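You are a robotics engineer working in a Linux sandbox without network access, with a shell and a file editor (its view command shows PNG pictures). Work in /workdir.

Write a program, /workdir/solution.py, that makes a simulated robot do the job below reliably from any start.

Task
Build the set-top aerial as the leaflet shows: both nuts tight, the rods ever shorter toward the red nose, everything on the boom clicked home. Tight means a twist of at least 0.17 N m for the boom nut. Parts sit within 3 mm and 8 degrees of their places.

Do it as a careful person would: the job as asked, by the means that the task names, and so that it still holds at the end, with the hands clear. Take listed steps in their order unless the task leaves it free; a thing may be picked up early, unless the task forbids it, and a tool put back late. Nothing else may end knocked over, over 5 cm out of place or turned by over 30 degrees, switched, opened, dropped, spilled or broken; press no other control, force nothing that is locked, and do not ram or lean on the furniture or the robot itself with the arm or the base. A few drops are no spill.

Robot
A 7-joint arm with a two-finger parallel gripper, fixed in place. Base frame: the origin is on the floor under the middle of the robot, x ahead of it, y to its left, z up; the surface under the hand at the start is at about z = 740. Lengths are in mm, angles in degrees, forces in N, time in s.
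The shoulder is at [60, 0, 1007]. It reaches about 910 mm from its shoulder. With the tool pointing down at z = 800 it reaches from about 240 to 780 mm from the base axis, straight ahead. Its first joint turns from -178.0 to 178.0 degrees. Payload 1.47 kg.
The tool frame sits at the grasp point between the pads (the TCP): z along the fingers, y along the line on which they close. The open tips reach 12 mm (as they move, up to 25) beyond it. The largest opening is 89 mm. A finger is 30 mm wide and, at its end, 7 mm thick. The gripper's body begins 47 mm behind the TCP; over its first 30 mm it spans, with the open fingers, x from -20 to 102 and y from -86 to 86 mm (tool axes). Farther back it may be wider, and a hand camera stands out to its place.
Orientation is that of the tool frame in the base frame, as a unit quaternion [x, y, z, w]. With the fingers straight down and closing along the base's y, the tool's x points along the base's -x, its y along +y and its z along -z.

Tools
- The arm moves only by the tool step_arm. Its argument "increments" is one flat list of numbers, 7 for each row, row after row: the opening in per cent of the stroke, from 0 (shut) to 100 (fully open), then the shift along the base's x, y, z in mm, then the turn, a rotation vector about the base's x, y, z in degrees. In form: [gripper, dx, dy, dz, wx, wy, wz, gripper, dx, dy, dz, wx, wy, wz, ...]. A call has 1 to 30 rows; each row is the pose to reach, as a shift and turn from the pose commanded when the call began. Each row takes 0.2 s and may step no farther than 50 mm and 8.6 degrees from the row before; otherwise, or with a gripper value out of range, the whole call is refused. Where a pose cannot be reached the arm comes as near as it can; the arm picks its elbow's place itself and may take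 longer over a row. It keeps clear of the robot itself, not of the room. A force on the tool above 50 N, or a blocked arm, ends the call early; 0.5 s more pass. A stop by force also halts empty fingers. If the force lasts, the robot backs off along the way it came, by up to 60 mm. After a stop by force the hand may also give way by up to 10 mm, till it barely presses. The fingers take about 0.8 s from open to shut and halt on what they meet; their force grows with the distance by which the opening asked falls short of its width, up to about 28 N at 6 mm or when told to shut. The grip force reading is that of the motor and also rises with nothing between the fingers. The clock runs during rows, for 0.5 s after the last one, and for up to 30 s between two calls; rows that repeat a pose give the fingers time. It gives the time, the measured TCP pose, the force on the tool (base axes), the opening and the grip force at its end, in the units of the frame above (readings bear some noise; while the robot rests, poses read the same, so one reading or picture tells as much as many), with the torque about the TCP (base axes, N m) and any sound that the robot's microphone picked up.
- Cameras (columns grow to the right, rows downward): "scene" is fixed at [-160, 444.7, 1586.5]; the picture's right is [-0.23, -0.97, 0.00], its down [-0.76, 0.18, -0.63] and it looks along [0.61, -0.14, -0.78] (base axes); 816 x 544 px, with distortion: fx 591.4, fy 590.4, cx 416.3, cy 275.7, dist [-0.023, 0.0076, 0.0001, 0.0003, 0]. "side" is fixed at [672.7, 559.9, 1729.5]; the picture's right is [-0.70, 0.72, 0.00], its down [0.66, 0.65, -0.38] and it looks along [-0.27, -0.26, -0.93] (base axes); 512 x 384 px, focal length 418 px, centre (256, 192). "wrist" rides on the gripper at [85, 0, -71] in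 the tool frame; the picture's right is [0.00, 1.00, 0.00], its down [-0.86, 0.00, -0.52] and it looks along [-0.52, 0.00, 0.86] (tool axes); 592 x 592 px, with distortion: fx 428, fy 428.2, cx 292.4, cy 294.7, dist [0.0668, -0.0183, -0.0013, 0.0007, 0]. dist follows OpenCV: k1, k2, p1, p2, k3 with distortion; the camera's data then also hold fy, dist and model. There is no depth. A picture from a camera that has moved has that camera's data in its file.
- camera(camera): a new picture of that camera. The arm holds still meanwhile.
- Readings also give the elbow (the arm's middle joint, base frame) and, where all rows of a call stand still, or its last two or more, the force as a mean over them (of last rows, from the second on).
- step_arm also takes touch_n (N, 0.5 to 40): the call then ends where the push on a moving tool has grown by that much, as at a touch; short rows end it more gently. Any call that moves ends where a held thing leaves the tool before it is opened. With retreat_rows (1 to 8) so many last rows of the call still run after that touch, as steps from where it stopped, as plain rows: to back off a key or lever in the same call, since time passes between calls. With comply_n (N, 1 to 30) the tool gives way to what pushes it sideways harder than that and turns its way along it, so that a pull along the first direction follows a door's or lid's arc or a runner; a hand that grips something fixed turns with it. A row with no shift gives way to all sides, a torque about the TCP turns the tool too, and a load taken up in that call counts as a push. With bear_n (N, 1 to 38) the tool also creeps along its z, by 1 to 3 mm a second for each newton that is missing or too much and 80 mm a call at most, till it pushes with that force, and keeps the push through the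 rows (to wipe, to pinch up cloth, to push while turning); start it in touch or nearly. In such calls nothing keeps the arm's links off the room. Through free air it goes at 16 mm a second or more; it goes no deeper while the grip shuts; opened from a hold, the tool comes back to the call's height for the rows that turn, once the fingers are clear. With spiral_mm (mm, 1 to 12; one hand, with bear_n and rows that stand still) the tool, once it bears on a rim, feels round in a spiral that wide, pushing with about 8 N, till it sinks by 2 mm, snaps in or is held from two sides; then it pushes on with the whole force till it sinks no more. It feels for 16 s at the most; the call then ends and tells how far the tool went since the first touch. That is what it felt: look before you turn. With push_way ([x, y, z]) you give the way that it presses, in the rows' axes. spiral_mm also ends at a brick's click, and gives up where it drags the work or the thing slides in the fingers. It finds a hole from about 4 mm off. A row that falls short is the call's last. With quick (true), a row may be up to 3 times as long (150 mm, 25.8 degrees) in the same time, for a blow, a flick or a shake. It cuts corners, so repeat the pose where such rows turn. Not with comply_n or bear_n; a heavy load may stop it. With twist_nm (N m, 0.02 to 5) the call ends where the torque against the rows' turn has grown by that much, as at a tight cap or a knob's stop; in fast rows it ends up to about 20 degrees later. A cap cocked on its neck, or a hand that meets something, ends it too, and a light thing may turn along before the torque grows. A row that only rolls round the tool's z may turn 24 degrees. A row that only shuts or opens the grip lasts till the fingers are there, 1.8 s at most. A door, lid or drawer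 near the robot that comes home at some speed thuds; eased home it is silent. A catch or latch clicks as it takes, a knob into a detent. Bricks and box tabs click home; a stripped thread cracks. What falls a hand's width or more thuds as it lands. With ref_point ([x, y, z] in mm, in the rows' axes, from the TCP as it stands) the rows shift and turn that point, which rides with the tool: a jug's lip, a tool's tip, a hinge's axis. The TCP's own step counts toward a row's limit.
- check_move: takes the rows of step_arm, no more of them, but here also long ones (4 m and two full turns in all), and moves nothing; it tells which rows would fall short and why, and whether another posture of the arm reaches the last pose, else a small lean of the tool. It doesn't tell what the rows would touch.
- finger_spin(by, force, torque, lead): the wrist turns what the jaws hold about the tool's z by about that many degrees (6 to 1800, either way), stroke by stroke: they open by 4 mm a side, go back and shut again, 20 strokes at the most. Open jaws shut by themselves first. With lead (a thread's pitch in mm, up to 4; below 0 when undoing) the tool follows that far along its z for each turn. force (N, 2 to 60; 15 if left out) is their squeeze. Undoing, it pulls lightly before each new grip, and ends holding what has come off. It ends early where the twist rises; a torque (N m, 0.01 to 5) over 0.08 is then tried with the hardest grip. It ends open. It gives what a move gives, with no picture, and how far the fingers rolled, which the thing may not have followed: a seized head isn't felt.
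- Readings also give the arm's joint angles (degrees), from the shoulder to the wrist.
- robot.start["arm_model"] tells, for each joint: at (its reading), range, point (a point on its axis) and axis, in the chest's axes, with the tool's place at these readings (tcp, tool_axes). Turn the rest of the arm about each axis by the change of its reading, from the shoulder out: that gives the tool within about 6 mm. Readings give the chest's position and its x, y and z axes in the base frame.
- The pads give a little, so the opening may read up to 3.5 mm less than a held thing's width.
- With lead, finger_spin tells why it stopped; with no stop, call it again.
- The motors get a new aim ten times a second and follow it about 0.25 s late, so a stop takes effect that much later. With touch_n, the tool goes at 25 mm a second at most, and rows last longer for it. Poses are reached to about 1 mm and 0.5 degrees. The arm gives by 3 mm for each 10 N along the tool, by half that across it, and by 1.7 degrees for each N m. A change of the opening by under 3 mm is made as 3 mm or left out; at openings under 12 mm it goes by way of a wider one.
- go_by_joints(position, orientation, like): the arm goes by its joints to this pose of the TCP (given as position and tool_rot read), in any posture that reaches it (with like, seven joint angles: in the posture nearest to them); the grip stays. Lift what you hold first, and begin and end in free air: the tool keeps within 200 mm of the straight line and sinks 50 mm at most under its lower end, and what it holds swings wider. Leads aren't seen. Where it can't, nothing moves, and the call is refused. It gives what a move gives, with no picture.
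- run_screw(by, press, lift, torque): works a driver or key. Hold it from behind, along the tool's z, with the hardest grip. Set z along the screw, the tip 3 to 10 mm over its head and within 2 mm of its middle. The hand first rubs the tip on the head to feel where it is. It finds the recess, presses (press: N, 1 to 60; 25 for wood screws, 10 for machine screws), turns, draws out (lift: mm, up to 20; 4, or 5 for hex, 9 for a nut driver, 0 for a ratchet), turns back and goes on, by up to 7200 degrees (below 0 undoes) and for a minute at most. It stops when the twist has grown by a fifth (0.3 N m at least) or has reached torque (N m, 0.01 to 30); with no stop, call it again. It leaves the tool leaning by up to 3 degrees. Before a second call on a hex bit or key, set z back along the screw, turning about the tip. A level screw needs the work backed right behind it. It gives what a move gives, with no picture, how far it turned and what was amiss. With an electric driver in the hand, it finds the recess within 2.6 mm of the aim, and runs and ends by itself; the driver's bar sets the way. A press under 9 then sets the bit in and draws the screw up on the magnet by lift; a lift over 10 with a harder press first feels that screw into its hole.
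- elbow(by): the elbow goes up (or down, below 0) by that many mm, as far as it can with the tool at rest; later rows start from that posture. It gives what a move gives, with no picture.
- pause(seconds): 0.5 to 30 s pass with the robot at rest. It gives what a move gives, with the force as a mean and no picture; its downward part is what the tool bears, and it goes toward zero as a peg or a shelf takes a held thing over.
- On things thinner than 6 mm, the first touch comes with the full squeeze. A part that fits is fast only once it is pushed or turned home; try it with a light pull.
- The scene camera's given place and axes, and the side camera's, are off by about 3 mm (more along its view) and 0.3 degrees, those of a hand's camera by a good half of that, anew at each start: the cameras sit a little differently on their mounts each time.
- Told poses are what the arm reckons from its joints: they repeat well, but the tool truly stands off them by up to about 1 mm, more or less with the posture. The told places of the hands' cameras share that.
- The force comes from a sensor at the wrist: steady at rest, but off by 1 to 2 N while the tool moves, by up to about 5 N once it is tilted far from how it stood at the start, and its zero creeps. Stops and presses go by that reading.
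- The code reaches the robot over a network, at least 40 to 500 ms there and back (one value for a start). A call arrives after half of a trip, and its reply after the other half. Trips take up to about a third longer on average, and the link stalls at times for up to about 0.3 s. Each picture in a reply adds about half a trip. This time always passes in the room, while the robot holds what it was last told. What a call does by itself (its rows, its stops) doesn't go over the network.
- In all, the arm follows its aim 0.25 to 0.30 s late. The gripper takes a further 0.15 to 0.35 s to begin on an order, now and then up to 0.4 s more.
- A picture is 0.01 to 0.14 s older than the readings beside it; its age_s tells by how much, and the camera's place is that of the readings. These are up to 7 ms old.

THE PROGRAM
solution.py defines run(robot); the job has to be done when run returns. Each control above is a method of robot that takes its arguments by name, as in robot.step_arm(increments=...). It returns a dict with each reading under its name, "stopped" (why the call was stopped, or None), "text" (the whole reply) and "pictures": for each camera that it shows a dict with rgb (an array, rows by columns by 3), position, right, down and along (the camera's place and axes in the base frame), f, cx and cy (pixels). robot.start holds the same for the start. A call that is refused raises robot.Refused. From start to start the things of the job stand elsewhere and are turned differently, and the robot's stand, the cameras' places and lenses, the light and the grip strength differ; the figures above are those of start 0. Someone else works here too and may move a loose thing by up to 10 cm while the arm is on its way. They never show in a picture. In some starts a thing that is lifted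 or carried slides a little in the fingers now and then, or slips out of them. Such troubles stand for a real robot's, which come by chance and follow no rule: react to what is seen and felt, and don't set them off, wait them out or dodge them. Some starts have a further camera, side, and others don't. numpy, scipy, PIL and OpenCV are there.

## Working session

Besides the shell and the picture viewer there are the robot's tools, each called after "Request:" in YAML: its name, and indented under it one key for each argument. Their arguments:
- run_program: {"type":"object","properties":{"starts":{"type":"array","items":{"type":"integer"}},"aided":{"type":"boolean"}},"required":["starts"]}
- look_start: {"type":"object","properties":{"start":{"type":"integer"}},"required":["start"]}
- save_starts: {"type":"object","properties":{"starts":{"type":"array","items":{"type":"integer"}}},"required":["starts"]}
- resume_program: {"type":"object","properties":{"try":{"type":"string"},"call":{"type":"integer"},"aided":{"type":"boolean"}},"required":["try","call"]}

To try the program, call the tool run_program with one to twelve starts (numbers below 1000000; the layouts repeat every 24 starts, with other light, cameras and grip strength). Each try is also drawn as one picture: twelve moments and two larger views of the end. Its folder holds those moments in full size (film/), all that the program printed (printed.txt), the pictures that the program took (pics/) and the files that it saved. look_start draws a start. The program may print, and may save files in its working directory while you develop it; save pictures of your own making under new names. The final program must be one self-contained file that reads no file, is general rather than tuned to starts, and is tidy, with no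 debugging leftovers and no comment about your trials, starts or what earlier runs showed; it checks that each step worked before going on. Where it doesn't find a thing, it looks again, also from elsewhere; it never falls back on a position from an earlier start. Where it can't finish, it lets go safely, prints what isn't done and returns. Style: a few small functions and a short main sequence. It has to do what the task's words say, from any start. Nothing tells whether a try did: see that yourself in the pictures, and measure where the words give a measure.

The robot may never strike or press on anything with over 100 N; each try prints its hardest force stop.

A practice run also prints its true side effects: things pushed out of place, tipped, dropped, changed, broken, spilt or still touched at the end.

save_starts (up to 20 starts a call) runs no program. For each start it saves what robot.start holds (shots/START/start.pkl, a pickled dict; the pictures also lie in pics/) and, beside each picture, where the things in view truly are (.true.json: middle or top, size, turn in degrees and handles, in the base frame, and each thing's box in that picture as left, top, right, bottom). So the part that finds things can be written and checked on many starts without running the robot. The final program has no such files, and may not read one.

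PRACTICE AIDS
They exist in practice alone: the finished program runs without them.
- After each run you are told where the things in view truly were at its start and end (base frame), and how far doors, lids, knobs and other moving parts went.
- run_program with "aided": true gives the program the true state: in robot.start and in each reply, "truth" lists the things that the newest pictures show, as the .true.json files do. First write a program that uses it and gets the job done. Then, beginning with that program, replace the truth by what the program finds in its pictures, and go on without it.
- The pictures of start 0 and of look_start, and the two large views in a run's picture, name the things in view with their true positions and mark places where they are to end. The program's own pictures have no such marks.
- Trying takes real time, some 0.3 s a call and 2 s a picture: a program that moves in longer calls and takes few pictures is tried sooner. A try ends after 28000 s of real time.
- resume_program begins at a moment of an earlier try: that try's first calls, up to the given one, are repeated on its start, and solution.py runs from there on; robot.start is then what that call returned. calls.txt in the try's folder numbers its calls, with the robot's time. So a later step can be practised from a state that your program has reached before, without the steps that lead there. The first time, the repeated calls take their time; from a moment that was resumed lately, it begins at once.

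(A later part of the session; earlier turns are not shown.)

```bash
cd /workdir && cat src/j_build.py src/i_handle.py
```

```text
# ---------------------------------------------------------------- building

CLIPPED = ("lid", *SEATS)
SIGHT, MOST_TRIALS = 24, 28
THREAD_PITCH, NUT_TORQUE, HARDEST_PUSH = 1.0, 0.35, 32


class Builder(Handler):
    """Mounts parts on the foot."""

    def outlook(self, steps):
        return [carry(self.scene.seats(step)[0], SHAPES[step.name].cloud) for step in steps]

    def make_way(self, step):
        """Moves a loose part that this step would hem in; tells whether there was one."""
        coming, first = self.outlook([step]), STEPS.index(step)
        for k, later in enumerate(STEPS[first:]):
            for part in self.scene.known():
                if (part.name == later.name != step.name and not part.mounted
                        and np.linalg.norm((coming[0] - part.place)[:, :2], axis=1).min() < 70
                        and Room(self.scene, part, coming).hems_in(self.scene.seats(later))
                        and self.rearrange(part, self.scene.seats(later), self.outlook(STEPS[first:first + k]))):
                    return True
        return False

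    def clear_round(self, part):
        """Moves a loose neighbour away from a part that can't be taken; tells whether there was one."""
        gaps = {other: cKDTree(part.cloud).query(other.cloud)[0].min()
                for other in self.scene.known([part]) if not other.mounted}
        return any(self.rearrange(other, self.scene.seats(next(step for step in STEPS if step.name == other.name)))
                   for other in sorted(gaps, key=gaps.get) if gaps[other] < 22)

    def handiest(self, name, tools):
        """Which of the tool's poses takes the least turning; for a nut, the wrist needs room to turn on."""
        wrist = NUT_WRIST if name == "nut" else 0.8 * self.arm.reading["joint angles"][6]
        joints = [self.arm.kinematics.solve(shift(Z * 36) @ tool) for tool in tools]
        return int(np.argmin([999 if q is None else abs(q[6] - wrist) for q in joints]))

    def bring(self, target):
        """Carries the held part to a pose. It is turned while it is low, and rises well away from the table's edge."""
        arm, scene, part = self.arm, self.scene, self.scene.in_hand
        here, there = (carry(tool @ self.hold, part.shape.core) for tool in (arm.aim, target))
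        along, across, _ = carry(inv(scene.foot.pose), here)
        beyond_boom = abs(along) > SHAPES["boom"].high[0]
        turned = shift(here - there - across * beyond_boom * scene.foot.pose[:3, 1]) @ target
        if (beyond_boom or part.shape.high.max() < 60) and not alike(turned, arm.aim, 30, 30):
            if halfway := arm.overhead(turned, scene.relief):
                arm.travel(halfway[0], scene.relief)
        arm.travel(target, scene.relief)

    def line_up(self, step, way):
        """Measures the held part and its base in one picture; gives the tool's pose at the seat."""
        arm, scene = self.arm, self.scene
        for _ in range(3):
            view = scene.look()
            self.hold = scene.measure_hold(self.hold, view)
            scene.refresh(scene.named(step.base)[0], view)
            home = self.scene.seats(step)[way] @ inv(self.hold)
            above = shift(Z * (step.entry + SIGHT)) @ home
            if alike(above, arm.pose, 3, 1.5):
                break
            arm.follow(above)
        return home

    def aim_at(self, entry):
        """Goes to a pose, and makes up for some of what the arm misses it by."""
        arm = self.arm
        arm.follow(entry, pace=5, touch_n=4)
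        miss = np.r_[entry[:2, 3] - arm.pose[:2, 3], 0, turn_between(arm.pose, entry)]
        NOTE("miss", miss.round(2))
        if norm(miss) > 0.6:
            arm.rows([nudge(arm.aim, miss / 2, arm.aim[:3, 3])])

    def lower(self, home, slack):
        """Lowers the held part over its guide, feeling round if it meets the rim; tells whether it got there."""
        arm = self.arm
        for trial in range(3):
            arm.move(shift(Z * (home[2, 3] - 3 - arm.aim[2, 3])) @ arm.aim, pace=3, touch_n=3)
            NOTE("lowered", round(arm.pose[2, 3] - home[2, 3], 1), carry(inv(home), arm.pose[:3, 3])[:2].round(2), arm.force)
            self.check_hold()
            if arm.pose[2, 3] < home[2, 3] + slack:
                return True
            if trial == 1:
                arm.rows([arm.aim] * 5, bear_n=8, spiral_mm=3)
                NOTE("spiral", arm.reading["stopped"], arm.reading.get("the tool went since the first touch"))
                arm.move(arm.pose)
        return False

    def press(self, rest, clips):
        """Presses straight down till one more clip has snapped in, then eases off; tells whether one has."""
        arm = self.arm
        for _ in range(14):
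            push = arm.force - rest
            if push[2] > (1 if arm.clips > clips else HARDEST_PUSH):
                break
            arm.rows([shift(0.3 * push[0], 0.3 * push[1], -3) @ arm.aim] * 2)
        snapped = arm.clips > clips
        NOTE("pressed", snapped, push.round(1), arm.pose[:3, 3])
        arm.move(shift(Z * -1.8 * snapped) @ arm.pose, pace=4)
        return snapped

    def press_on(self, part):
        """Checks that a clipped part is in its place, and presses it down with the finger tips."""
        arm, scene, gap = self.arm, self.scene, 12 * (part.name in ("box", "lid"))
        tools = [part.pose @ tool_at(Z * part.shape.high[2], way, 0, 0, gap) for way in (X, -X)]
        tool, arm.opening, part.mounted = tools[self.handiest(part.name, tools)], opening(gap), False
        arm.travel(hovering(tool), scene.ceiling)
        scene.sight(part, scene.look(), ON_SEAT)
        rest, clips = arm.force, arm.clips
        arm.move(shift(Z * -3) @ tool, pace=4, touch_n=4)
        self.press(rest, clips)
        arm.follow(hovering(tool), pace=10)
        part.mounted = True

    def clipped(self):
        return [part for part in self.scene.parts if part.mounted and part.name in CLIPPED]

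    def secure(self, place):
        """If a clip was heard to pop, presses on the clipped parts, the nearest first, till it has snapped again."""
        for part in sorted(self.clipped(), key=lambda part: norm(part.place - place)):
            if self.arm.clips < len(self.clipped()):
                NOTE("secure", part.name, self.arm.clips)
                self.press_on(part)
        self.arm.clips = len(self.clipped())

    def holds_fast(self, rest):
        """Tries the held part with a light pull."""
        arm, start = self.arm, self.arm.pose
        for _ in range(12):
            if (arm.force - rest)[2] < -2.5 or arm.pose[2, 3] > start[2, 3] + 2.5:
                break
            arm.rows([shift(Z) @ arm.aim] * 2)
        fast = (arm.force - rest)[2] < -2.5 and arm.pose[2, 3] < start[2, 3] + 1.5
        NOTE("pull", fast, arm.force - rest, arm.pose[2, 3] - start[2, 3])
        arm.move(start)
        return fast

    def start_thread(self, rest):
        """Turns the nut most of a turn onto its stud; tells whether the thread has caught."""
        arm, start = self.arm, self.arm.aim
        stud = (arm.pose @ self.hold)[:3, 3]
        arm.move(*(nudge(start, np.r_[0, 0, -1.5 - THREAD_PITCH * degrees / 360, 0, 0, -degrees], stud)
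                   for degrees in range(0, 281, 40)), twist_nm=0.25)
        NOTE("thread", arm.reading["stopped"], arm.force, arm.pose[:3, 3] - start[:3, 3])
        arm.move(arm.pose)
        return self.holds_fast(rest)

    def tighten(self, nut):
        """Spins a nut down its stud till the twist rises."""
        arm = self.arm
        for _ in range(5):
            over = shift(nut.pose[:3, 3] + Z * (6 + tip_reach(24))) @ down(heading(-arm.pose[:3, 0]))
            arm.follow(over, pace=4, touch_n=5)
            reading = arm.call("finger_spin", by=900, force=15, torque=NUT_TORQUE, lead=0.1)
            NOTE("spin", reading["fingers rolled"], reading["stopped"], reading["position"])
            if "twist" in (reading["stopped"] or ""):
                return
        raise Setback("the nut does not get tight")

    def fasten(self, step, home):
        """Takes the held part down to its seat and makes it fast there; tells whether it is."""
        rest, clips = self.arm.force, self.arm.clips
        if step.name == "nut":
            return self.lower(home, 11) and self.start_thread(rest)
        return (self.lower(home, min(4, step.entry / 2))
                and (step.name not in CLIPPED or self.press(rest, clips) or self.holds_fast(rest)))

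    def insert(self, step):
        """Brings the held part onto its seat; it backs off and aims anew if the part won't go."""
        arm = self.arm
        way = self.handiest(step.name, [seat @ inv(self.hold) for seat in self.scene.seats(step)])
        for _ in range(4):
            self.bring(shift(Z * (step.entry + SIGHT)) @ self.scene.seats(step)[way] @ inv(self.hold))
            home = self.line_up(step, way)
            self.aim_at(shift(Z * (step.entry + 3)) @ home)
            if self.fasten(step, home):
                NOTE("home", step.name, carry(inv(home), arm.pose[:3, 3]).round(2))
                return
            if arm.move(shift(Z * (home[2, 3] + step.entry + 10 - arm.aim[2, 3])) @ arm.aim, pace=3, touch_n=7):
                arm.move(arm.pose)
                self.let_go(self.grip.width + 4)
                raise Setback("it is stuck")
        raise Setback("it does not go on")

    def finish(self, step, part):
        """Lets go of a part on its seat, tightens it if it is a nut, and checks that it stays."""
        arm, scene = self.arm, self.scene
        self.let_go(self.grip.width + (3.5 if step.name in RODS else 6))
        part.pose, part.flat = min(self.scene.seats(step), key=lambda seat: norm(turn_between(seat, part.pose))), True
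        if step.name == "nut":
            self.tighten(part)
        arm.follow(shift(Z * HOVER) @ arm.aim, pace=10)
        if scene.sight(part, scene.look(), ON_SEAT)[2, 3] > part.pose[2, 3] + 3:
            raise Setback("it has not stayed on its seat")
        NOTE("done", step.name, arm.clips)
        part.mounted = True
        self.secure(part.place)

    def settle(self, step, part):
        """Tries a part that already lies on its seat, and puts it on anew if it is loose."""
        if step.name in CLIPPED:
            self.press_on(part)
            part.mounted = self.arm.clips >= len(self.clipped())
        if not part.mounted:
            grips = [grip._replace(gap=grip.width + (3.5 if step.name in RODS else 9))
                     for grip in mounting_grips(step.name) if not grip.cost]
            self.grasp(part, grips[self.handiest(step.name, [part.pose @ grip.tool for grip in grips])])
            home = shift(self.scene.seats(step)[0][:3, 3] - part.pose[:3, 3]) @ self.arm.pose
            if not (self.lower(home, 4) if step.base == "foot" else self.holds_fast(self.arm.force)):
                self.insert(step)
            self.finish(step, part)

    def advance(self, step, trial):
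        """Mounts a step's part, or does something that has to come first."""
        parts, seats = self.locate(step.name), self.scene.seats(step)
        for part in parts:
            if self.scene.is_seated(step, part.pose):
                self.settle(step, part)
                return
        if trial < MOST_TRIALS / 2 and self.make_way(step):
            return
        for part in parts:
            if grip := Room(self.scene, part).mounting_grip(part.pose, seats):
                self.take(part, grip)
                self.insert(step)
                self.finish(step, part)
                return
        part = parts[trial % len(parts)]
        if not (self.rearrange(part, seats) or self.clear_round(part) or self.shove(part)):
            part.doubted = True

    def build(self):
        """Does the leaflet's steps in their order, with new tries after setbacks."""
        trials = collections.Counter()
        while to_do := self.scene.to_do():
            step = to_do[0]
            trials[step] += 1
            if trials[step] > MOST_TRIALS:
                raise GiveUp(f"the {step.name} could not be mounted")
            self.last_grasp = None
            try:
                self.advance(step, trials[step])
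            except Setback as setback:
                NOTE("SETBACK", step.name, setback, self.arm.reading["stopped"])
                if self.last_grasp is not None:
                    self.scene.failed_grasps.append(self.last_grasp)
                self.free_hand()

    def withdraw(self):
        """Empties the hand and lifts it clear of everything."""
        arm, scene = self.arm, self.scene
        with contextlib.suppress(Setback, GiveUp):
            self.free_hand()
        with contextlib.suppress(Setback):
            arm.move(arm.raised(arm.aim, scene.ceiling + 60 if scene.board else 0))


def run(robot):
    builder = Builder(robot)
    HOOK(builder)
    try:
        builder.scene.survey()
        HOOK(builder)
        builder.build()
        print("The aerial is built.")
    except (Setback, GiveUp) as trouble:
        print(f"Stopped, since {trouble}. Not mounted: {', '.join(step.name for step in builder.scene.to_do())}.")
    builder.withdraw()
# ---------------------------------------------------------------- taking and moving parts

class Handler:
    """Takes parts, sets them down and finds them again."""

    def __init__(self, robot):
        self.arm = Arm(robot)
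        self.scene = Scene(self.arm)
        self.grip = self.hold = self.origin = self.last_grasp = None

    def locate(self, name):
        """The loose parts of this name, after a new look at whatever is in doubt."""
        scene = self.scene
        if any(part.mounted and part.doubted for part in scene.parts):
            scene.find_aerial()
        if sought := [part for part in scene.parts if part.doubted or (part.name == name and part.pose is None)]:
            scene.search(sought)
        if not (found := [part for part in scene.known() if part.name == name and not part.mounted]):
            raise GiveUp(f"the {name} is nowhere to be seen")
        return found

    def way_out(self, part, grip, pose, loaded):
        straight = shift(Z * 5) @ pose @ grip.tool if loaded else hovering(pose @ grip.tool)
        return Room(self.scene, part).way_out(grip, pose, loaded) or [straight, straight]

    def grasp(self, part, grip):
        """Looks at a part from close by and shuts the fingers on it."""
        arm, scene = self.arm, self.scene
        hover, aside = self.way_out(part, grip, part.pose, False)
        arm.opening, self.last_grasp = opening(grip.gap), part.pose @ grip.tool
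        arm.travel(aside, scene.ceiling)
        try:
            arm.follow(hover, pace=15, touch_n=6)
            if not scene.hidden(part, part.pose, hover):
                scene.inspect(part, hover[:3, 3] + (HOVER + 20) * hover[:3, 2])
            tool = part.pose @ grip.tool
            arm.follow(tool @ shift(0, 0, 20 - HOVER), pace=12, touch_n=5)
            touched = arm.move(tool, pace=4, touch_n=4)
            if norm(arm.pose[:3, 3] - tool[:3, 3]) > (2 if touched else 3.5):
                NOTE("met", (arm.pose - tool)[:3, 3].round(1), arm.force, arm.reading["stopped"])
                raise Setback("the fingers met something")
            arm.fingers(0)
            NOTE("gripped", part.name, arm.gap, grip.width, (arm.pose - tool)[:3, 3].round(1))
            if not -4 < arm.gap - grip.width < 3:
                raise Setback("the fingers missed it")
        except Setback:
            part.doubted = True
            arm.fingers(grip.gap)
            arm.move(hover, aside, pace=20)
            raise
        miss = carry(inv(arm.pose), tool[:3, 3]) * (1, 0, 1)
        self.grip, self.hold, self.origin = grip, shift(miss) @ inv(grip.tool), part.pose
        scene.in_hand, arm.load = part, carry(self.hold, part.shape.sparse)

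    def take(self, part, grip):
        """Grasps a part and lifts it clear of what is round it."""
        self.grasp(part, grip)
        near, aside = self.way_out(part, grip, part.pose, True)
        self.arm.follow(near, pace=15)
        self.arm.follow(aside, pace=15, touch_n=7)
        if self.arm.move(shift(Z * 25) @ aside, pace=5, touch_n=6):
            raise Setback("it did not come away freely")

    def let_go(self, gap):
        arm, part = self.arm, self.scene.in_hand
        part.pose = arm.pose @ self.hold
        arm.fingers(gap)
        self.scene.in_hand, arm.load = None, np.zeros((0, 3))

    def trail(self, tool):
        """Draws a bar that has swung down in the fingers over the board, so that it comes level again."""
        arm, height = self.arm, self.arm.pose[2, 3] - tool[2, 3]
        heavy_side = unit(tool[:3, 0] * (1, 1, 0)) * np.sign(carry(self.hold, self.scene.in_hand.shape.middle)[0])
        arc = [shift(height * (heavy_side * (1 - np.sin(t)) + Z * np.cos(t))) @ tool
               for t in np.radians(range(0, 90, 8))]
        NOTE("trail", height)
        arm.move(shift(Z * 15) @ arm.pose, shift(Z * 15) @ arc[0], *arc, pace=5, touch_n=12)

    def set_down(self, pose):
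        """Lowers the held part till it touches, and draws the hand away."""
        arm, scene, part = self.arm, self.scene, self.scene.in_hand
        grip = self.grip._replace(tool=inv(self.hold))
        tool, (near, aside) = pose @ grip.tool, self.way_out(part, grip, pose, True)
        arm.travel((arm.overhead(aside, scene.relief) or [aside])[0], scene.relief)
        self.check_hold()
        lowest = shift(Z * -3) @ dropped(part.shape, pose, [TABLE]) @ grip.tool
        touched = arm.move(aside, near, pace=5, touch_n=4) or arm.move(lowest, pace=3, touch_n=4)
        NOTE("set down", part.name, (arm.pose - tool)[:3, 3].round(1), arm.reading["stopped"])
        self.check_hold()
        unsure = angle(pose[:3, 2], Z) > 3 or arm.pose[2, 3] > tool[2, 3] + 3
        if arm.pose[2, 3] > tool[2, 3] + 10 and np.abs(arm.load).max() > 60:
            self.trail(tool)
        if not touched or arm.pose[2, 3] > tool[2, 3] + 20:
            scene.fixtures = np.r_[scene.fixtures, carry(pose, part.shape.cloud) + Z * 5]
            raise Setback("it does not rest on the board there")
        self.let_go(grip.gap)
        flat = scene.laid_flat(part.name, part.pose)
        part.doubted = unsure or flat is None
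        arm.follow(*self.way_out(part, grip, part.pose, False), pace=10)
        part.pose, part.flat = (part.pose if flat is None else flat), flat is not None

    def rearrange(self, part, seats, to_come=()):
        """Moves a part to where it is easier to take, and rights it if it can; tells whether it did."""
        boom = self.scene.named("boom")[0]
        if part is not boom and not boom.mounted:
            to_come = [*to_come, carry(self.scene.board.rack, boom.shape.cloud)]
        if not (plan := Room(self.scene, part).rearrangement(seats, Room(self.scene, part, to_come))):
            NOTE("no way", part.name, WHERE(self.scene, part))
            return False
        grip, pose = plan
        NOTE("rearrange", part.name, WHERE(self.scene, part), ">", round(angle(pose[:3, 2], Z)), "lean", round(angle((part.pose @ grip.tool)[:3, 2], -Z)), round(angle((pose @ grip.tool)[:3, 2], -Z)), grip[1:3], grip.tool[:3, 3].round(), carry(inv(self.scene.board.pose), pose[:3, 3]).round())
        self.take(part, grip)
        self.set_down(pose)
        return True

    def shove(self, part):
        """Pushes a part that can't be taken into the open with a finger; tells whether there was a way to."""
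        arm = self.arm
        if not (plan := Room(self.scene, part).shove()):
            return False
        grip, slide = plan
        start, (hover, aside) = part.pose @ grip.tool, self.way_out(part, grip, part.pose, False)
        NOTE("shove", part.name, WHERE(self.scene, part), "lean", round(angle(start[:3, 2], -Z)), grip.gap, carry(turn(Z, 45), slide).round())
        arm.opening, self.last_grasp = opening(grip.gap), start
        arm.travel(aside, self.scene.ceiling)
        part.doubted = True
        if arm.move(hover, start, pace=5, touch_n=4):
            self.scene.failed_grasps.append(start)
        else:
            arm.move(shift(slide + unit(slide) * RUN_UP) @ start, pace=4, touch_n=5)
            NOTE("shoved", arm.reading["stopped"])
            part.pose = shift((arm.pose - start)[:3, 3] * (1, 1, 0) - unit(slide) * RUN_UP) @ part.pose
            arm.move(start, pace=10)
        arm.follow(hover, aside, pace=15)
        return True

    def holds(self):
        return self.arm.gap > self.grip.width - 5

    def check_hold(self):
        if not self.holds():
            raise Setback("it slipped out of the fingers")

    def free_hand(self):
        """After a setback: puts down the part that is still held, or notes where it fell."""
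        arm, scene, part = self.arm, self.scene, self.scene.in_hand
        for trial in range(4):
            if scene.in_hand and not arm.rows([arm.pose] * 4) and self.holds():
                attitude = shift(-self.origin[:3, 3]) @ self.origin
                others = Room(scene, part).resting_poses(self.grip, attitude, 8)
                with contextlib.suppress(Setback):
                    self.set_down(next(others, self.origin) if trial else self.origin)
        if scene.in_hand:
            if self.holds():
                arm.move(shift(Z * (TABLE - arm.aim[2, 3])) @ arm.aim, pace=4, touch_n=4)
            self.let_go(self.grip.gap)
            part.pose, part.doubted = dropped(part.shape, part.pose, [scene.board.top]), True
```

```bash
cd /workdir && cat src/d_arm.py t30.py
```

```text
# ---------------------------------------------------------------- the arm

JOINT_ROOM = np.array([[5, 5, 5, 42, 60, 105, 20], [5, 5, 5, 8, 60, 25, 20]])


def pose_of(reading):
    pose = shift(reading["position"])
    pose[:3, :3] = Rotation.from_quat(reading["tool_rot"]).as_matrix()
    return pose


def opening(gap):
    """A gap between the fingers in per cent of their stroke."""
    return float(np.clip(gap / 0.889, 0, 100))


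def down(yaw):
    """The tool pointing straight down, its camera on the side opposite to this heading."""
    return turn(Z, yaw) @ np.diag([-1.0, 1, -1, 1])


class Kinematics:
    """Tells the joint angles for a pose of the tool, with the elbow upright."""

    def __init__(self, start):
        model, chest = start["arm_model"], shift(start["chest position"])
        chest[:3, :3] = np.transpose(start["chest axes"])
        self.zero, self.limits = np.array(model["at"]), np.array(model["range"])
        self.points, self.axes = carry(chest, model["point"]), unit(np.array(model["axis"]) @ chest[:3, :3].T)
        self.tool = shift(model["tcp"])
        self.tool[:3, :3] = Rotation.from_matrix(np.transpose(model["tool_axes"])).as_matrix()
        self.tool, self.shoulder = chest @ self.tool, self.points[1]

    def forward(self, joints):
        """The tool's pose, and its motion per degree of each joint."""
        pose, points, axes = np.eye(4), [], []
        for point, axis, degrees in zip(self.points, self.axes, joints - self.zero):
            points.append(carry(pose, point))
            axes.append(pose[:3, :3] @ axis)
            step = turn(axis, degrees)
            step[:3, 3] = point - step[:3, :3] @ point
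            pose = pose @ step
        pose = pose @ self.tool
        return pose, np.c_[np.radians(np.cross(axes, pose[:3, 3] - points)), axes].T

    def solve(self, pose):
        """Joint angles with room to spare on all sides, or None."""
        bearing = heading(pose[:3, 3] - 200 * pose[:3, 2] - self.shoulder)
        joints = np.array([bearing, 20, 0, 100, 0, 80, 0.0])
        joints[6] = heading(self.forward(joints)[0][:3, :3].T @ pose[:3, 0])
        free, weight = [0, 1, 3, 4, 5, 6], np.array([1, 1, 1, 4, 4, 4])
        for _ in range(25):
            reached, slopes = self.forward(joints)
            error = np.r_[pose[:3, 3] - reached[:3, 3], turn_between(reached, pose)] * weight
            if norm(error) < 0.5:
                joints[6] = wrap(joints[6])
                inside = (joints > self.limits[:, 0] + JOINT_ROOM[0]) & (joints < self.limits[:, 1] - JOINT_ROOM[1])
                return joints if inside.all() else None
            slopes = slopes[:, free] * weight[:, None]
            step = np.linalg.solve(slopes.T @ slopes + 0.02 * np.eye(6), slopes.T @ error)
            joints[free] += step * min(1, 25 / np.abs(step).max())
        return None


def between(start, end, pace):
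    """Poses along the straight way from one pose to another, at most `pace` mm and 8 degrees apart."""
    step = np.r_[end[:3, 3] - start[:3, 3], turn_between(start, end)]
    count = int(np.ceil(max(norm(step[:3]) / pace, norm(step[3:]) / 8) - 0.001))
    return [nudge(start, step * (k + 1) / count, start[:3, 3]) for k in range(count)]


class Arm:
    """Moves the tool through poses and keeps the latest readings."""

    def __init__(self, robot):
        self.robot, self.kinematics = robot, Kinematics(robot.start)
        self.reading, self.aim, self.opening = robot.start, pose_of(robot.start), 100
        self.load, self.clips = np.zeros((0, 3)), 0

    @property
    def pose(self):
        return pose_of(self.reading)

    @property
    def gap(self):
        return self.reading["finger_gap"]

    @property
    def force(self):
        return np.array(self.reading.get("mean force", self.reading["force"]))

    def call(self, control, **arguments):
        """Runs a control that ends wherever it ends, and counts the clips heard to snap in or pop out."""
        try:
            self.reading = getattr(self.robot, control)(**arguments)
        except self.robot.Refused as refusal:
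            raise Setback(f"{control} was refused") from refusal
        self.aim = self.pose
        heard = str(self.reading.get("heard", ""))
        self.clips += heard.count("snap") + heard.count("click") - heard.count("pop")
        return self.reading

    def increments(self, poses):
        steps = [[self.opening, *(pose[:3, 3] - self.aim[:3, 3]), *turn_between(self.aim, pose)] for pose in poses]
        return np.round(steps, 3).ravel().tolist()

    def rows(self, poses, **options):
        """Runs one row for each pose; tells why that was stopped, if it was."""
        self.call("step_arm", increments=self.increments(poses), **options)
        if "out of reach" in self.reading["text"]:
            return None if alike(self.pose, poses[-1], 3, 2) else "out of reach"
        stopped = self.reading["stopped"]
        if not stopped and "bear_n" not in options:
            self.aim = poses[-1]
        if stopped and "robot's body" in stopped:
            self.shy_off()
        return stopped

    def shy_off(self):
        """Swings the arm back from the robot's own mast, and keeps its first joint from there from now on."""
        first = self.reading["joint angles"][0]
        side = int(first > self.kinematics.zero[0])
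        self.kinematics.limits[0, side] = first
        swung = nudge(self.aim, np.r_[0, 0, 8, 0, 0, -3 if side else 3], self.kinematics.shoulder)
        self.call("step_arm", increments=self.increments(between(self.aim, swung, 10)), touch_n=6)

    def move(self, *stations, pace=45, **options):
        """Goes in straight lines through the stations; tells why that was stopped, if it was."""
        poses = [pose for a, b in zip((self.aim, *stations), stations) for pose in between(a, b, pace)]
        for first in range(0, len(poses), 20):
            if stopped := self.rows(poses[first:first + 20], **options):
                return stopped
        return None

    def fingers(self, gap):
        """Opens or shuts the fingers where the tool stands."""
        self.opening = opening(gap)
        self.rows([self.aim] * 3)

    def bearing(self, point):
        return heading(point - self.kinematics.shoulder)

    def reaches(self, pose):
        return self.kinematics.solve(pose) is not None

    def raised(self, pose, height):
        """The pose lifted, if need be, till the hand and its load are above a height: a number, or a relief."""
        body = carry(pose, np.r_[hand_shape(20).sparse, hand_shape(89).corners, self.load])
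        return shift(Z * ((height(body) if callable(height) else height) - body[:, 2]).max(initial=0)) @ pose

    def follow(self, *stations, **options):
        """Goes to each station in turn, where nothing should be in the way; a free tool makes up for a miss."""
        for station in stations:
            stopped = self.move(station, **options)
            if not stopped and not alike(self.pose, station, 2.2, 1.2) and norm(self.force) < 7:
                NOTE("resync", (self.pose - station)[:3, 3].round(1), turn_between(station, self.pose).round(1), self.force)
                self.rows([self.aim])
                NOTE("resync still", (self.pose - station)[:3, 3].round(1))
                self.aim = self.pose
                stopped = self.move(station, **options)
            if stopped or norm(self.pose[:3, 3] - station[:3, 3]) > 5:
                raise Setback("the hand was stopped on its way")

    def overhead(self, pose, height):
        """A reachable pose over this one, above a height, with its joint angles; or None."""
        above = self.raised(pose, height)
        inward = shift(-8 * unit((pose[:3, 3] - self.kinematics.shoulder) * (1, 1, 0)))
        for _ in range(6):
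            if (joints := self.kinematics.solve(above)) is not None:
                return above, joints
            above = inward @ above
        return None

    def waypoints(self, above, joints, height):
        """Poses on the way to another, turned as the joints would turn; a load keeps low and to the straight line."""
        start, loaded = np.array(self.reading["joint angles"]), len(self.load) > 0
        middle = self.load.mean(0) if loaded else 0 * X
        first, last = carry(self.aim, middle), carry(above, middle)
        first[2] = last[2] = min(first[2], last[2])
        turning = np.abs(joints - start).max()
        count = int(max(turning / 7, norm(last - first) / 30) if loaded else turning / 25) + 1
        for share in np.arange(1, count) / count:
            pose = self.kinematics.forward(start + (joints - start) * share)[0]
            straight = shift(first + (last - first) * share - carry(pose, middle)) @ pose
            yield ((loaded and self.overhead(straight, height))
                   or self.overhead(pose, height) or [self.raised(pose, height)])[0]

    def travel(self, target, height):
        """Goes to a pose by a way that stays above a height and within the joints' ranges."""
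        if not (goal := self.overhead(target, height)):
            raise Setback("a pose is out of reach")
        self.follow((self.overhead(self.aim, height) or [self.raised(self.aim, height)])[0])
        above, end = goal
        if self.move(*self.waypoints(above, end, height), above):
            raise Setback("the hand was stopped on its way")
        if abs(self.reading["joint angles"][4] - end[4]) > 12:
            with contextlib.suppress(Setback):
                self.call("elbow", by=60)
        self.follow(target)

    def picture(self):
        return View(self.robot.camera(camera="wrist")["pictures"]["wrist"], Shape(finger_solids(self.gap)))


import glob,json,sys,pickle
from PIL import Image
def NOTE(*a): print(*a)
HOOK=lambda *a:None
for f in sorted(glob.glob('/workdir/src/[a-y]_*.py')): exec(compile(open(f).read(),f,'exec'))
np.set_printoptions(suppress=True,precision=2)
def WHERE(S,p):
    if p.pose is None: return 'NONE'
    q=carry(inv(S.board.pose),p.place); return f"u{q[0]:.0f} v{q[1]:.0f} z{q[2]-S.board.top:.0f} tilt{angle(p.pose[:3,2],Z):.0f} {p.place.round()}"
def load(f):
    j=json.load(open(f.replace('.png','.json'))); j['rgb']=np.array(Image.open(f).convert('RGB')); return View(j,Shape(finger_solids(88.8)))
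def first_views(run,k):
    d=glob.glob('/workdir/runs/'+run)[0]
    st=pickle.load(open(f'/workdir/shots/{k%24}/start.pkl','rb'))
    S=Scene(Arm(type('R',(),{'start':st})))
    views=[load(f) for f in sorted(glob.glob(d+'/pics/*wrist.png'))[:10]]
    S.tone=np.median([t for v in views[:4] if (t:=v.board_tone()) is not None],0)
    for v in views[:4]: v.balance(S.tone)
    for v in views[4:]: S.tone=v.balance(S.tone)
    S.board=Board(views,748); S.fixtures=S.board.fixtures()
    return S,views
if __name__=='__main__':
    S,views=first_views(sys.argv[1],int(sys.argv[2]))
    print(S.board.pose[:3,3],S.tone)
    S.calibrate_on_foot(views); S.detect(S.parts,views)
    print([s.round() for s in Room(S,None).spots[:4]],S.ceiling)
```

```bash
cd /workdir && cat src/b_parts.py && grep -n "def circle" -A4 src/a_geometry.py && cat dev.py | head -60
```

```text
# ---------------------------------------------------------------- the kit and the hand
# A part's frame has its origin at the middle of its underside, z up and y along its rod or long
# side; the boom's and the foot's x points toward the nose.

def saddle(top):
    legs = [("black", (0, side * 12.2, 5.35), (17.6, 3.25, 10.7), None) for side in (1, -1)]
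    pin = ("black", (0, 0, 7.2), (4, 4, 7), 2)
    return [("black", (0, 0, (10.7 + top) / 2), (17.6, 27.6, top - 10.7), None), *legs, pin]


def bar(length, height, root=13.8):
    end = length / 2 - 5.5
    return [solid for side in (1, -1) for solid in (
        ("metal", (0, side * (root + end) / 2, height), (6.8, end - root, 6.8), 1),
        ("red", (0, side * (end + 2.75), height), (6.8, 5.5, 6.8), 1))]


STUDS = (-111, 111)
SEATS = {"reflector": -175, "box": -143, "rod 260": -81, "rod 240": -49, "rod 220": -17,
         "rod 200": 15, "rod 180": 47, "rod 160": 79, "rod 140": 143, "rod 120": 175}
RODS = {f"rod {length}": length for length in range(260, 100, -20)}
EITHER_WAY_UP = ("pillar", "boom")
PLATE_TOP, STUD_TOP, PILLAR_TOP, BOOM_TOP, BAR_HEIGHT = 14, 83, 40, 14, 17.7
SHAPES = {
    "foot": Shape([("iron", (0, 0, PLATE_TOP / 2), (276, 83, PLATE_TOP), None)]
                  + [("metal", (x, 0, (PLATE_TOP + STUD_TOP) / 2), (5.8, 5.8, STUD_TOP - PLATE_TOP), 2)
                     for x in STUDS], bevel=2.3),
    "pillar": Shape([("metal", (0, 0, 20), (20.2, 20.2, PILLAR_TOP), 2)], [(Z * PILLAR_TOP, 6.3, 1)]),
    "boom": Shape([("metal", (-2, 0, 7), (376, 20, BOOM_TOP), None), ("red", (190, 0, 7), (8, 20, BOOM_TOP), None)],
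                  [(X * x + Z * z, 6.85 if x in STUDS else 5.05, way)
                   for x in (*STUDS, *SEATS.values()) for z, way in ((BOOM_TOP, 1), (0, -1))]),
    "nut": Shape([("blue", (0, 0, 8.35), (25, 25, 8.7), 2), ("blue", (0, 0, 2), (12, 12, 4), 2)], [(Z * 12.7, 6, 1)]),
    "box": Shape([("orange", (0, 0, 24.65), (23.6, 33.6, 16.1), None)] + saddle(16.6)),
    "lid": Shape([("orange", (0, 0, 10.1), (24, 34, 7), None), ("orange", (0, 0, 3.3), (18, 28, 6.6), None)]),
    "reflector": Shape(saddle(30) + bar(270, 22.6) + bar(270, 57.6, 6.75)
                       + [("black", (0, 0, 46.1), (5.6, 13.5, 32.2), None)]),
    **{name: Shape(saddle(24.5) + bar(length, BAR_HEIGHT)) for name, length in RODS.items()},
}

Step = collections.namedtuple("Step", "name base seat entry")
Step.__doc__ = "A part, what it goes on, its place on the foot, and how far above that it meets its guide."
BOOM_SEAT = PLATE_TOP + PILLAR_TOP
NUT_SEAT, SADDLE_SEAT = BOOM_SEAT + BOOM_TOP, BOOM_SEAT + BOOM_TOP - 10.7
STEPS = [
    *(Step("pillar", "foot", (x, 0, PLATE_TOP), STUD_TOP - PLATE_TOP) for x in STUDS),
    Step("boom", "foot", (0, 0, BOOM_SEAT), STUD_TOP - BOOM_SEAT),
    *(Step("nut", "boom", (x, 0, NUT_SEAT), STUD_TOP - NUT_SEAT) for x in STUDS),
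    Step("box", "boom", (SEATS["box"], 0, SADDLE_SEAT), 10.7),
    Step("lid", "box", (SEATS["box"], 0, SADDLE_SEAT + 26.1), 6.6),
    *(Step(name, "boom", (SEATS[name], 0, SADDLE_SEAT), 10.7) for name in ("reflector", *RODS)),
]

CAMERA = np.eye(4)
CAMERA[:3] = np.transpose([[0, 1, 0], [-0.8565, 0, -0.5161], [-0.5161, 0, 0.8565], [85, 0, -71]])


def tip_reach(gap):
    """How far the finger tips stand out beyond the tool's origin at this opening."""
    return np.sqrt(55 ** 2 - (gap / 2 - 9) ** 2) - 29.8


def finger_solids(gap):
    half, tip = gap / 2, tip_reach(gap)
    return [("hand", (0, side * (half + out), tip - back), size, None) for side in (1, -1)
            for out, back, size in ((3.5, 20.5, (31, 7, 41)), (10.75, 24.25, (18, 7.5, 33.5)),
                                    (16, 48, (28, 22, 14)), (26, 63, (28, 48, 18)))]


@functools.cache
def hand_shape(gap):
    return Shape(finger_solids(gap) + [
        ("hand", (5, 0, -66), (54, 104, 38), None), ("hand", (0, 0, -120), (80, 104, 70), None),
        ("hand", (-44.5, 0, -104.5), (25, 36, 37), None), ("hand", (92, 0, -86), (36, 32, 36), None),
        ("hand", (58, 0, -112), (44, 30, 26), None), ("hand", (0, 0, -225), (90, 90, 140), 2)])


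219:def circle(a, b, count):
220-    return [a * np.cos(t) + b * np.sin(t) for t in np.arange(count) * 2 * np.pi / count]
221-
222-
import glob,os,sys,time,json
for _f in sorted(glob.glob('/workdir/src/[a-y]_*.py')): exec(compile(open(_f).read(),_f,'exec'))
_log=open('log.txt','w')
def log(*a):
    print(*a,file=_log,flush=True)
def say(arm,tag):
    r=arm.reading
    t=[l for l in r['text'].split('\n') if not l.startswith(('chest','elbow','joint','tool_rot','position','clock','force:','wrist_t','finger_'))]
    log(tag,r['position'],'F',r['force'],'T',r['wrist_torque'],'gap',r['finger_gap'],r['finger_force'],' | '.join(t),[k for k in r if k not in ('stopped','text','clock','position','tool_rot','force','wrist_torque','finger_gap','finger_force','joint angles','elbow','chest position','chest axes','pictures','truth')])
import pickle
_B=[None]; _T=time.time()
def NOTE(*a):
    b=_B[0]
    log(f"[{b.arm.reading['clock'] if b else 0:.0f}|{_N[0]}]",*a)
_N=[0]; VERB=[0]
def _count(robot):
    class R:
        start=robot.start; Refused=robot.Refused
        def __getattr__(s,k):
            f=getattr(robot,k)
            def g(**kw):
                _N[0]+=1; r=f(**kw)
                if r.get('heard') or VERB[0]: log(f"  <{_N[0]} {k}>",r.get('heard',''),r.get('position'),r.get('mean force',r.get('force')),r.get('wrist_torque'),r.get('finger_gap'),r.get('stopped') or '')
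                return r
            return g
    return R()
def WHERE(S,p):
    if p.pose is None: return 'NONE'
    q=carry(inv(S.board.pose),p.place); return f"u{q[0]:.0f} v{q[1]:.0f} z{q[2]-S.board.top:.0f} tilt{angle(p.pose[:3,2],Z):.0f}"
def HOOK(b):
    _B[0]=b; S=b.scene
    if S.board is None: return
    log('he',S.mounting[:3,3].round(2),turn_between(np.eye(4),S.mounting).round(2),'top',S.board.top,S.board.half,len(S.fixtures))
    pickle.dump(dict(parts=[(p.name,p.pose,p.flat) for p in S.parts],board=S.board.__dict__,fixtures=S.fixtures,mounting=S.mounting,tone=S.tone),open('scene.pkl','wb'))
_detect=Scene.detect
def _det(S,parts,views):
    state=[(p.name,p.pose,p.flat,p.mounted) for p in S.parts]; _detect(S,parts,views)
    if len(parts)<6 and len(views)<7:
        pickle.dump(dict(parts=state,sought=[S.parts.index(p) for p in parts],calls=[getattr(v,'call',0) for v in views]),open(f'det{_N[0]}.pkl','wb'))
Scene.detect=_det
_pic=Arm.picture
def _picture(a):
    v=_pic(a); v.call=_N[0]; return v
Arm.picture=_picture
_run=run
def run(robot):
    try: _run(_count(robot))
    except Exception:
        import traceback; log(traceback.format_exc())
    log('real',time.time()-_T)
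```

```bash
cd /workdir && cat src/c_vision.py
```

```text
# ---------------------------------------------------------------- pictures

def soft(value, edge, width):
    return np.clip((value - edge) / width + 0.5, 0, 1)


class View:
    """One picture with its camera's pose and, once balanced, a map of each part colour."""

    def __init__(self, picture, fingers):
        self.told = np.eye(4)
        self.told[:3] = np.transpose([picture[k] for k in ("right", "down", "along", "position")])
        self.told[:3, :3] = Rotation.from_matrix(self.told[:3, :3]).as_matrix()
        self.pose, self.tool = self.told, self.told @ inv(CAMERA)
        self.focal = np.array([picture["f"], picture.get("fy", picture["f"])], float)
        self.centre = np.array([picture["cx"], picture["cy"]], float)
        self.dist = np.array(picture.get("dist", np.zeros(5)), float)
        self.rgb = cv2.GaussianBlur(picture["rgb"].astype(np.float32), (0, 0), 0.7)
        self.size = np.array(self.rgb.shape[1::-1])
        self.fingers = fingers
        self.maps = {}

    @property
    def eye(self):
        return self.pose[:3, 3]

    def covered(self, shape, pose):
        """The pixels on and close by a shape."""
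        mask = np.zeros(self.size[::-1], np.uint8)
        for solid in np.moveaxis(self.pixels(carry(pose, shape.corners)).reshape(8, -1, 2), 1, 0):
            cv2.fillConvexPoly(mask, cv2.convexHull(solid.astype(np.int32)), 1)
        return cv2.dilate(mask, np.ones((9, 9))) > 0

    def clear(self):
        """The pixels that the fingers leave free."""
        return ~self.covered(self.fingers, self.tool)

    def unexplained(self, colour, parts):
        """A colour's map; nan where the fingers or these parts may hide the colour, or where it is their own."""
        amount = np.where(self.clear, self.maps[colour], np.nan)
        for part in parts:
            amount[self.covered(part.shape, part.pose) & ((amount < 0.5) | (colour in part.shape.colours))] = np.nan
        return amount

    def tones(self):
        """Warmth, greenness and lightness of each pixel, as logarithms."""
        red, green, blue = np.moveaxis(np.log(self.rgb + 2), -1, 0)
        return np.dstack([red - blue, green - (red + blue) / 2, (red + green + blue) / 3])

    def board_tone(self):
        """The tone of the largest light blue-grey area, or None."""
        tones = self.tones()[::6, ::6].reshape(-1, 3)
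        bluish = tones[(np.abs(tones - (0, 0.06, 4.6)) < (0.28, 0.09, 0.8)).all(1)]
        if len(bluish) < 150:
            return None
        near = (np.abs(bluish[::12, None] - bluish) < (0.06, 0.04, 0.3)).all(2)
        return np.median(bluish[near[near.sum(1).argmax()]], 0)

    def balance(self, board_tone):
        """Makes the colour maps, relative to the board's colour; returns that as seen here."""
        tones = self.tones()
        sample = tones[::4, ::4].reshape(-1, 3)
        alike = (np.abs(sample - board_tone) < (0.09, 0.05, 0.9)).all(1)
        if alike.mean() > 0.02:
            board_tone = np.array([*board_tone[:2], np.median(sample[alike, 2])])
        warm, green, light = np.moveaxis((tones - board_tone).astype(np.float32), -1, 0)
        grey = soft(warm, 0.12, 0.12) * soft(-warm, -0.47, 0.12) * soft(-green, -0.08, 0.08)
        self.maps = {
            "red": soft(-green, 0.3, 0.15) * soft(warm, 0.6, 0.2),
            "orange": soft(warm, 1.15, 0.3) * soft(green, -0.25, 0.1),
            "blue": soft(-warm, 0.42, 0.2),
            "black": soft(-light, 0.42, 0.2) * soft(warm, 0.08, 0.12) * soft(-warm, -0.75, 0.2)
            * soft(-green, -0.1, 0.1),
            "iron": grey * soft(-light, -0.1, 0.2),
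            "metal": np.maximum(grey * soft(light, -0.3, 0.2), soft(light, 0.5, 0.2) * soft(-warm, -0.45, 0.1)),
            "board": soft(-np.abs(warm), -0.14, 0.1) * soft(-np.abs(green), -0.1, 0.08)
            * soft(-light, -0.45, 0.2),
        }
        return board_tone

    def pixels(self, points):
        local = (np.asarray(points, float) - self.eye) @ self.pose[:3, :3]
        x, y = np.moveaxis(np.clip(local[..., :2] / np.maximum(local[..., 2:], 1), -1.4, 1.4), -1, 0)
        k1, k2, p1, p2, k3 = self.dist
        r2 = x * x + y * y
        gain = 1 + r2 * (k1 + r2 * (k2 + r2 * k3))
        bent = [x * gain + 2 * p1 * x * y + p2 * (r2 + 2 * x * x),
                y * gain + 2 * p2 * x * y + p1 * (r2 + 2 * y * y)]
        return np.stack(bent, -1) * self.focal + self.centre

    def rays(self, pixels):
        matrix = np.array([[self.focal[0], 0, self.centre[0]], [0, self.focal[1], self.centre[1]], Z])
        flat = cv2.undistortPoints(np.reshape(pixels, (-1, 1, 2)).astype(float), matrix, self.dist)[:, 0]
        return unit(np.c_[flat, np.ones(len(flat))] @ self.pose[:3, :3].T)

    def at_height(self, pixels, z):
        rays = self.rays(pixels)
        return self.eye + rays * (z - self.eye[2]) / np.minimum(rays[:, 2:], -0.05)

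    def shows(self, points, margin=4):
        """Which points lie in the picture and not behind the fingers."""
        pixels = self.pixels(points)
        shown = ((pixels > margin) & (pixels < self.size - 1 - margin)).all(1)
        if shown.any():
            to_tool = inv(self.tool)
            shown[shown] = ~self.fingers.hides(carry(to_tool, points[shown]), carry(to_tool, self.eye), 0.5)
        return shown

    def read(self, image, pixels):
        grid = np.asarray(pixels, np.float32).reshape(len(pixels), -1, 2)
        values = cv2.remap(image, grid, None, cv2.INTER_LINEAR, borderMode=cv2.BORDER_REPLICATE)
        return values.reshape(np.shape(pixels)[:-1] + image.shape[2:])


# ---------------------------------------------------------------- fitting shapes to pictures

def match_edges(view, shape, pose, reach, others=()):
    """Looks up to `reach` pixels across each edge of a shape for that edge in the picture.

    Gives the samples' points, their normals in the picture, the offsets found, how sure each is
    and which samples lie on the shape's rim.
    """
    point, out, tangent, colour, rim = shape.outline(carry(inv(pose), view.eye))
    point = carry(pose, point)
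    keep = view.shows(point) & (rim if reach > 3 else True)
    for other in others:
        if keep.any():
            keep[keep] = ~other.hides(point[keep], view.eye, 0.5)
    if keep.sum() < 6:
        return None
    point, colour, rim = point[keep], colour[keep], rim[keep]
    pixel = view.pixels(point)
    along = unit(view.pixels(point + tangent[keep] @ pose[:3, :3].T * 0.1) - pixel)
    normal = along[:, ::-1] * (1, -1)
    normal[((view.pixels(point + out[keep] @ pose[:3, :3].T * 0.1) - pixel) * normal).sum(1) < 0] *= -1
    steps = np.arange(-reach - 3, reach + 3.1, 0.5)
    line = pixel[:, None] + steps[:, None] * normal[:, None]
    lines = np.stack([line - 1.2 * along[:, None], line, line + 1.2 * along[:, None]], 2)
    inside = np.zeros(line.shape[:2])
    for name in np.unique(colour):
        inside[colour == name] = view.read(view.maps[name], lines[colour == name]).mean(2)
    drop = sum(inside[:, 6 - k:-6 - k] - inside[:, 6 + k:len(steps) - 6 + k] for k in (2, 4, 6)) / 3
    offsets = steps[6:-6]
    if reach > 3:
        response = np.maximum(drop, 0) * (1 - 0.5 * (offsets / reach) ** 2)
        sure = response.max(1) ** 2
    else:
        rgb = np.sqrt(view.read(view.rgb, lines).mean(2))
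        response = np.linalg.norm(rgb[:, 7:-5] - rgb[:, 5:-7], axis=2)
        response *= np.where(rim[:, None], 0.3 + soft(drop, 0.25, 0.4), 1)
        sure = np.clip((response.max(1) - 0.15) / 0.5, 0, 1) * np.where(rim, 1, 0.5)
    best = np.clip(response.argmax(1), 1, len(offsets) - 2)
    before, peak, after = (response[np.arange(len(best)), best + k] for k in (-1, 0, 1))
    sure = sure * (peak >= np.maximum(before, after))
    found = offsets[best] + 0.25 * np.clip((after - before) / (2 * peak - before - after + 1e-9), -1, 1)
    agree = np.where(rim, inside[:, len(steps) // 2 - 4], np.nan)
    return point, normal, found, sure, agree


def pixel_slopes(view, points, normals, pivot):
    """How far points move along their picture normals per mm and degree of a rigid step."""
    pixel = view.pixels(points)
    slope = np.stack([((view.pixels(points + 0.1 * a) - pixel) * normals).sum(1) for a in (X, Y, Z)], 1) * 10
    return np.c_[slope, np.radians(np.cross(points - pivot, slope))]


def fit(shape, guess, views, slack, reaches, others=(), axes=np.eye(4)):
    """Moves a shape from a guess till its edges lie on those in the views.

    `slack` tells how far it is likely to be off: three shifts and three turns along the axes.
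    Gives the pose and a score from 0 to 1.
    """
    frame = np.kron(np.eye(2), axes[:3, :3])
    pose, moved, prior = guess, np.zeros(6), frame / np.square(slack) @ frame.T
    for reach in reaches:
        pivot = carry(pose, shape.middle)
        found = [(view, match_edges(view, shape, pose, reach, others)) for view in views]
        found = [(pixel_slopes(view, *match[:2], pivot), *match[2:]) for view, match in found if match]
        if not found:
            return guess, 0.0
        slopes, offsets, sure, agree = (np.concatenate(column) for column in zip(*found))
        step, noise = np.zeros(6), max(reach / 3, 0.5)
        for width in (3 * noise, 2 * noise, noise, noise):
            left = offsets - slopes @ step
            weighted = slopes.T * sure / (1 + (left / width) ** 2) ** 2 / (3 * noise) ** 2
            step = np.linalg.solve(weighted @ slopes + prior, weighted @ offsets - prior @ moved)
        pose, moved = nudge(pose, step, pivot), moved + step
    rim = ~np.isnan(agree)
    if rim.sum() < 12:
        return pose, 0.0
    on_edge = np.minimum(2 * sure, 1) * np.exp(-(offsets - slopes @ step) ** 2 / 2)
    return pose, float(np.mean(on_edge[rim] * (0.3 + 0.7 * agree[rim])))
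```

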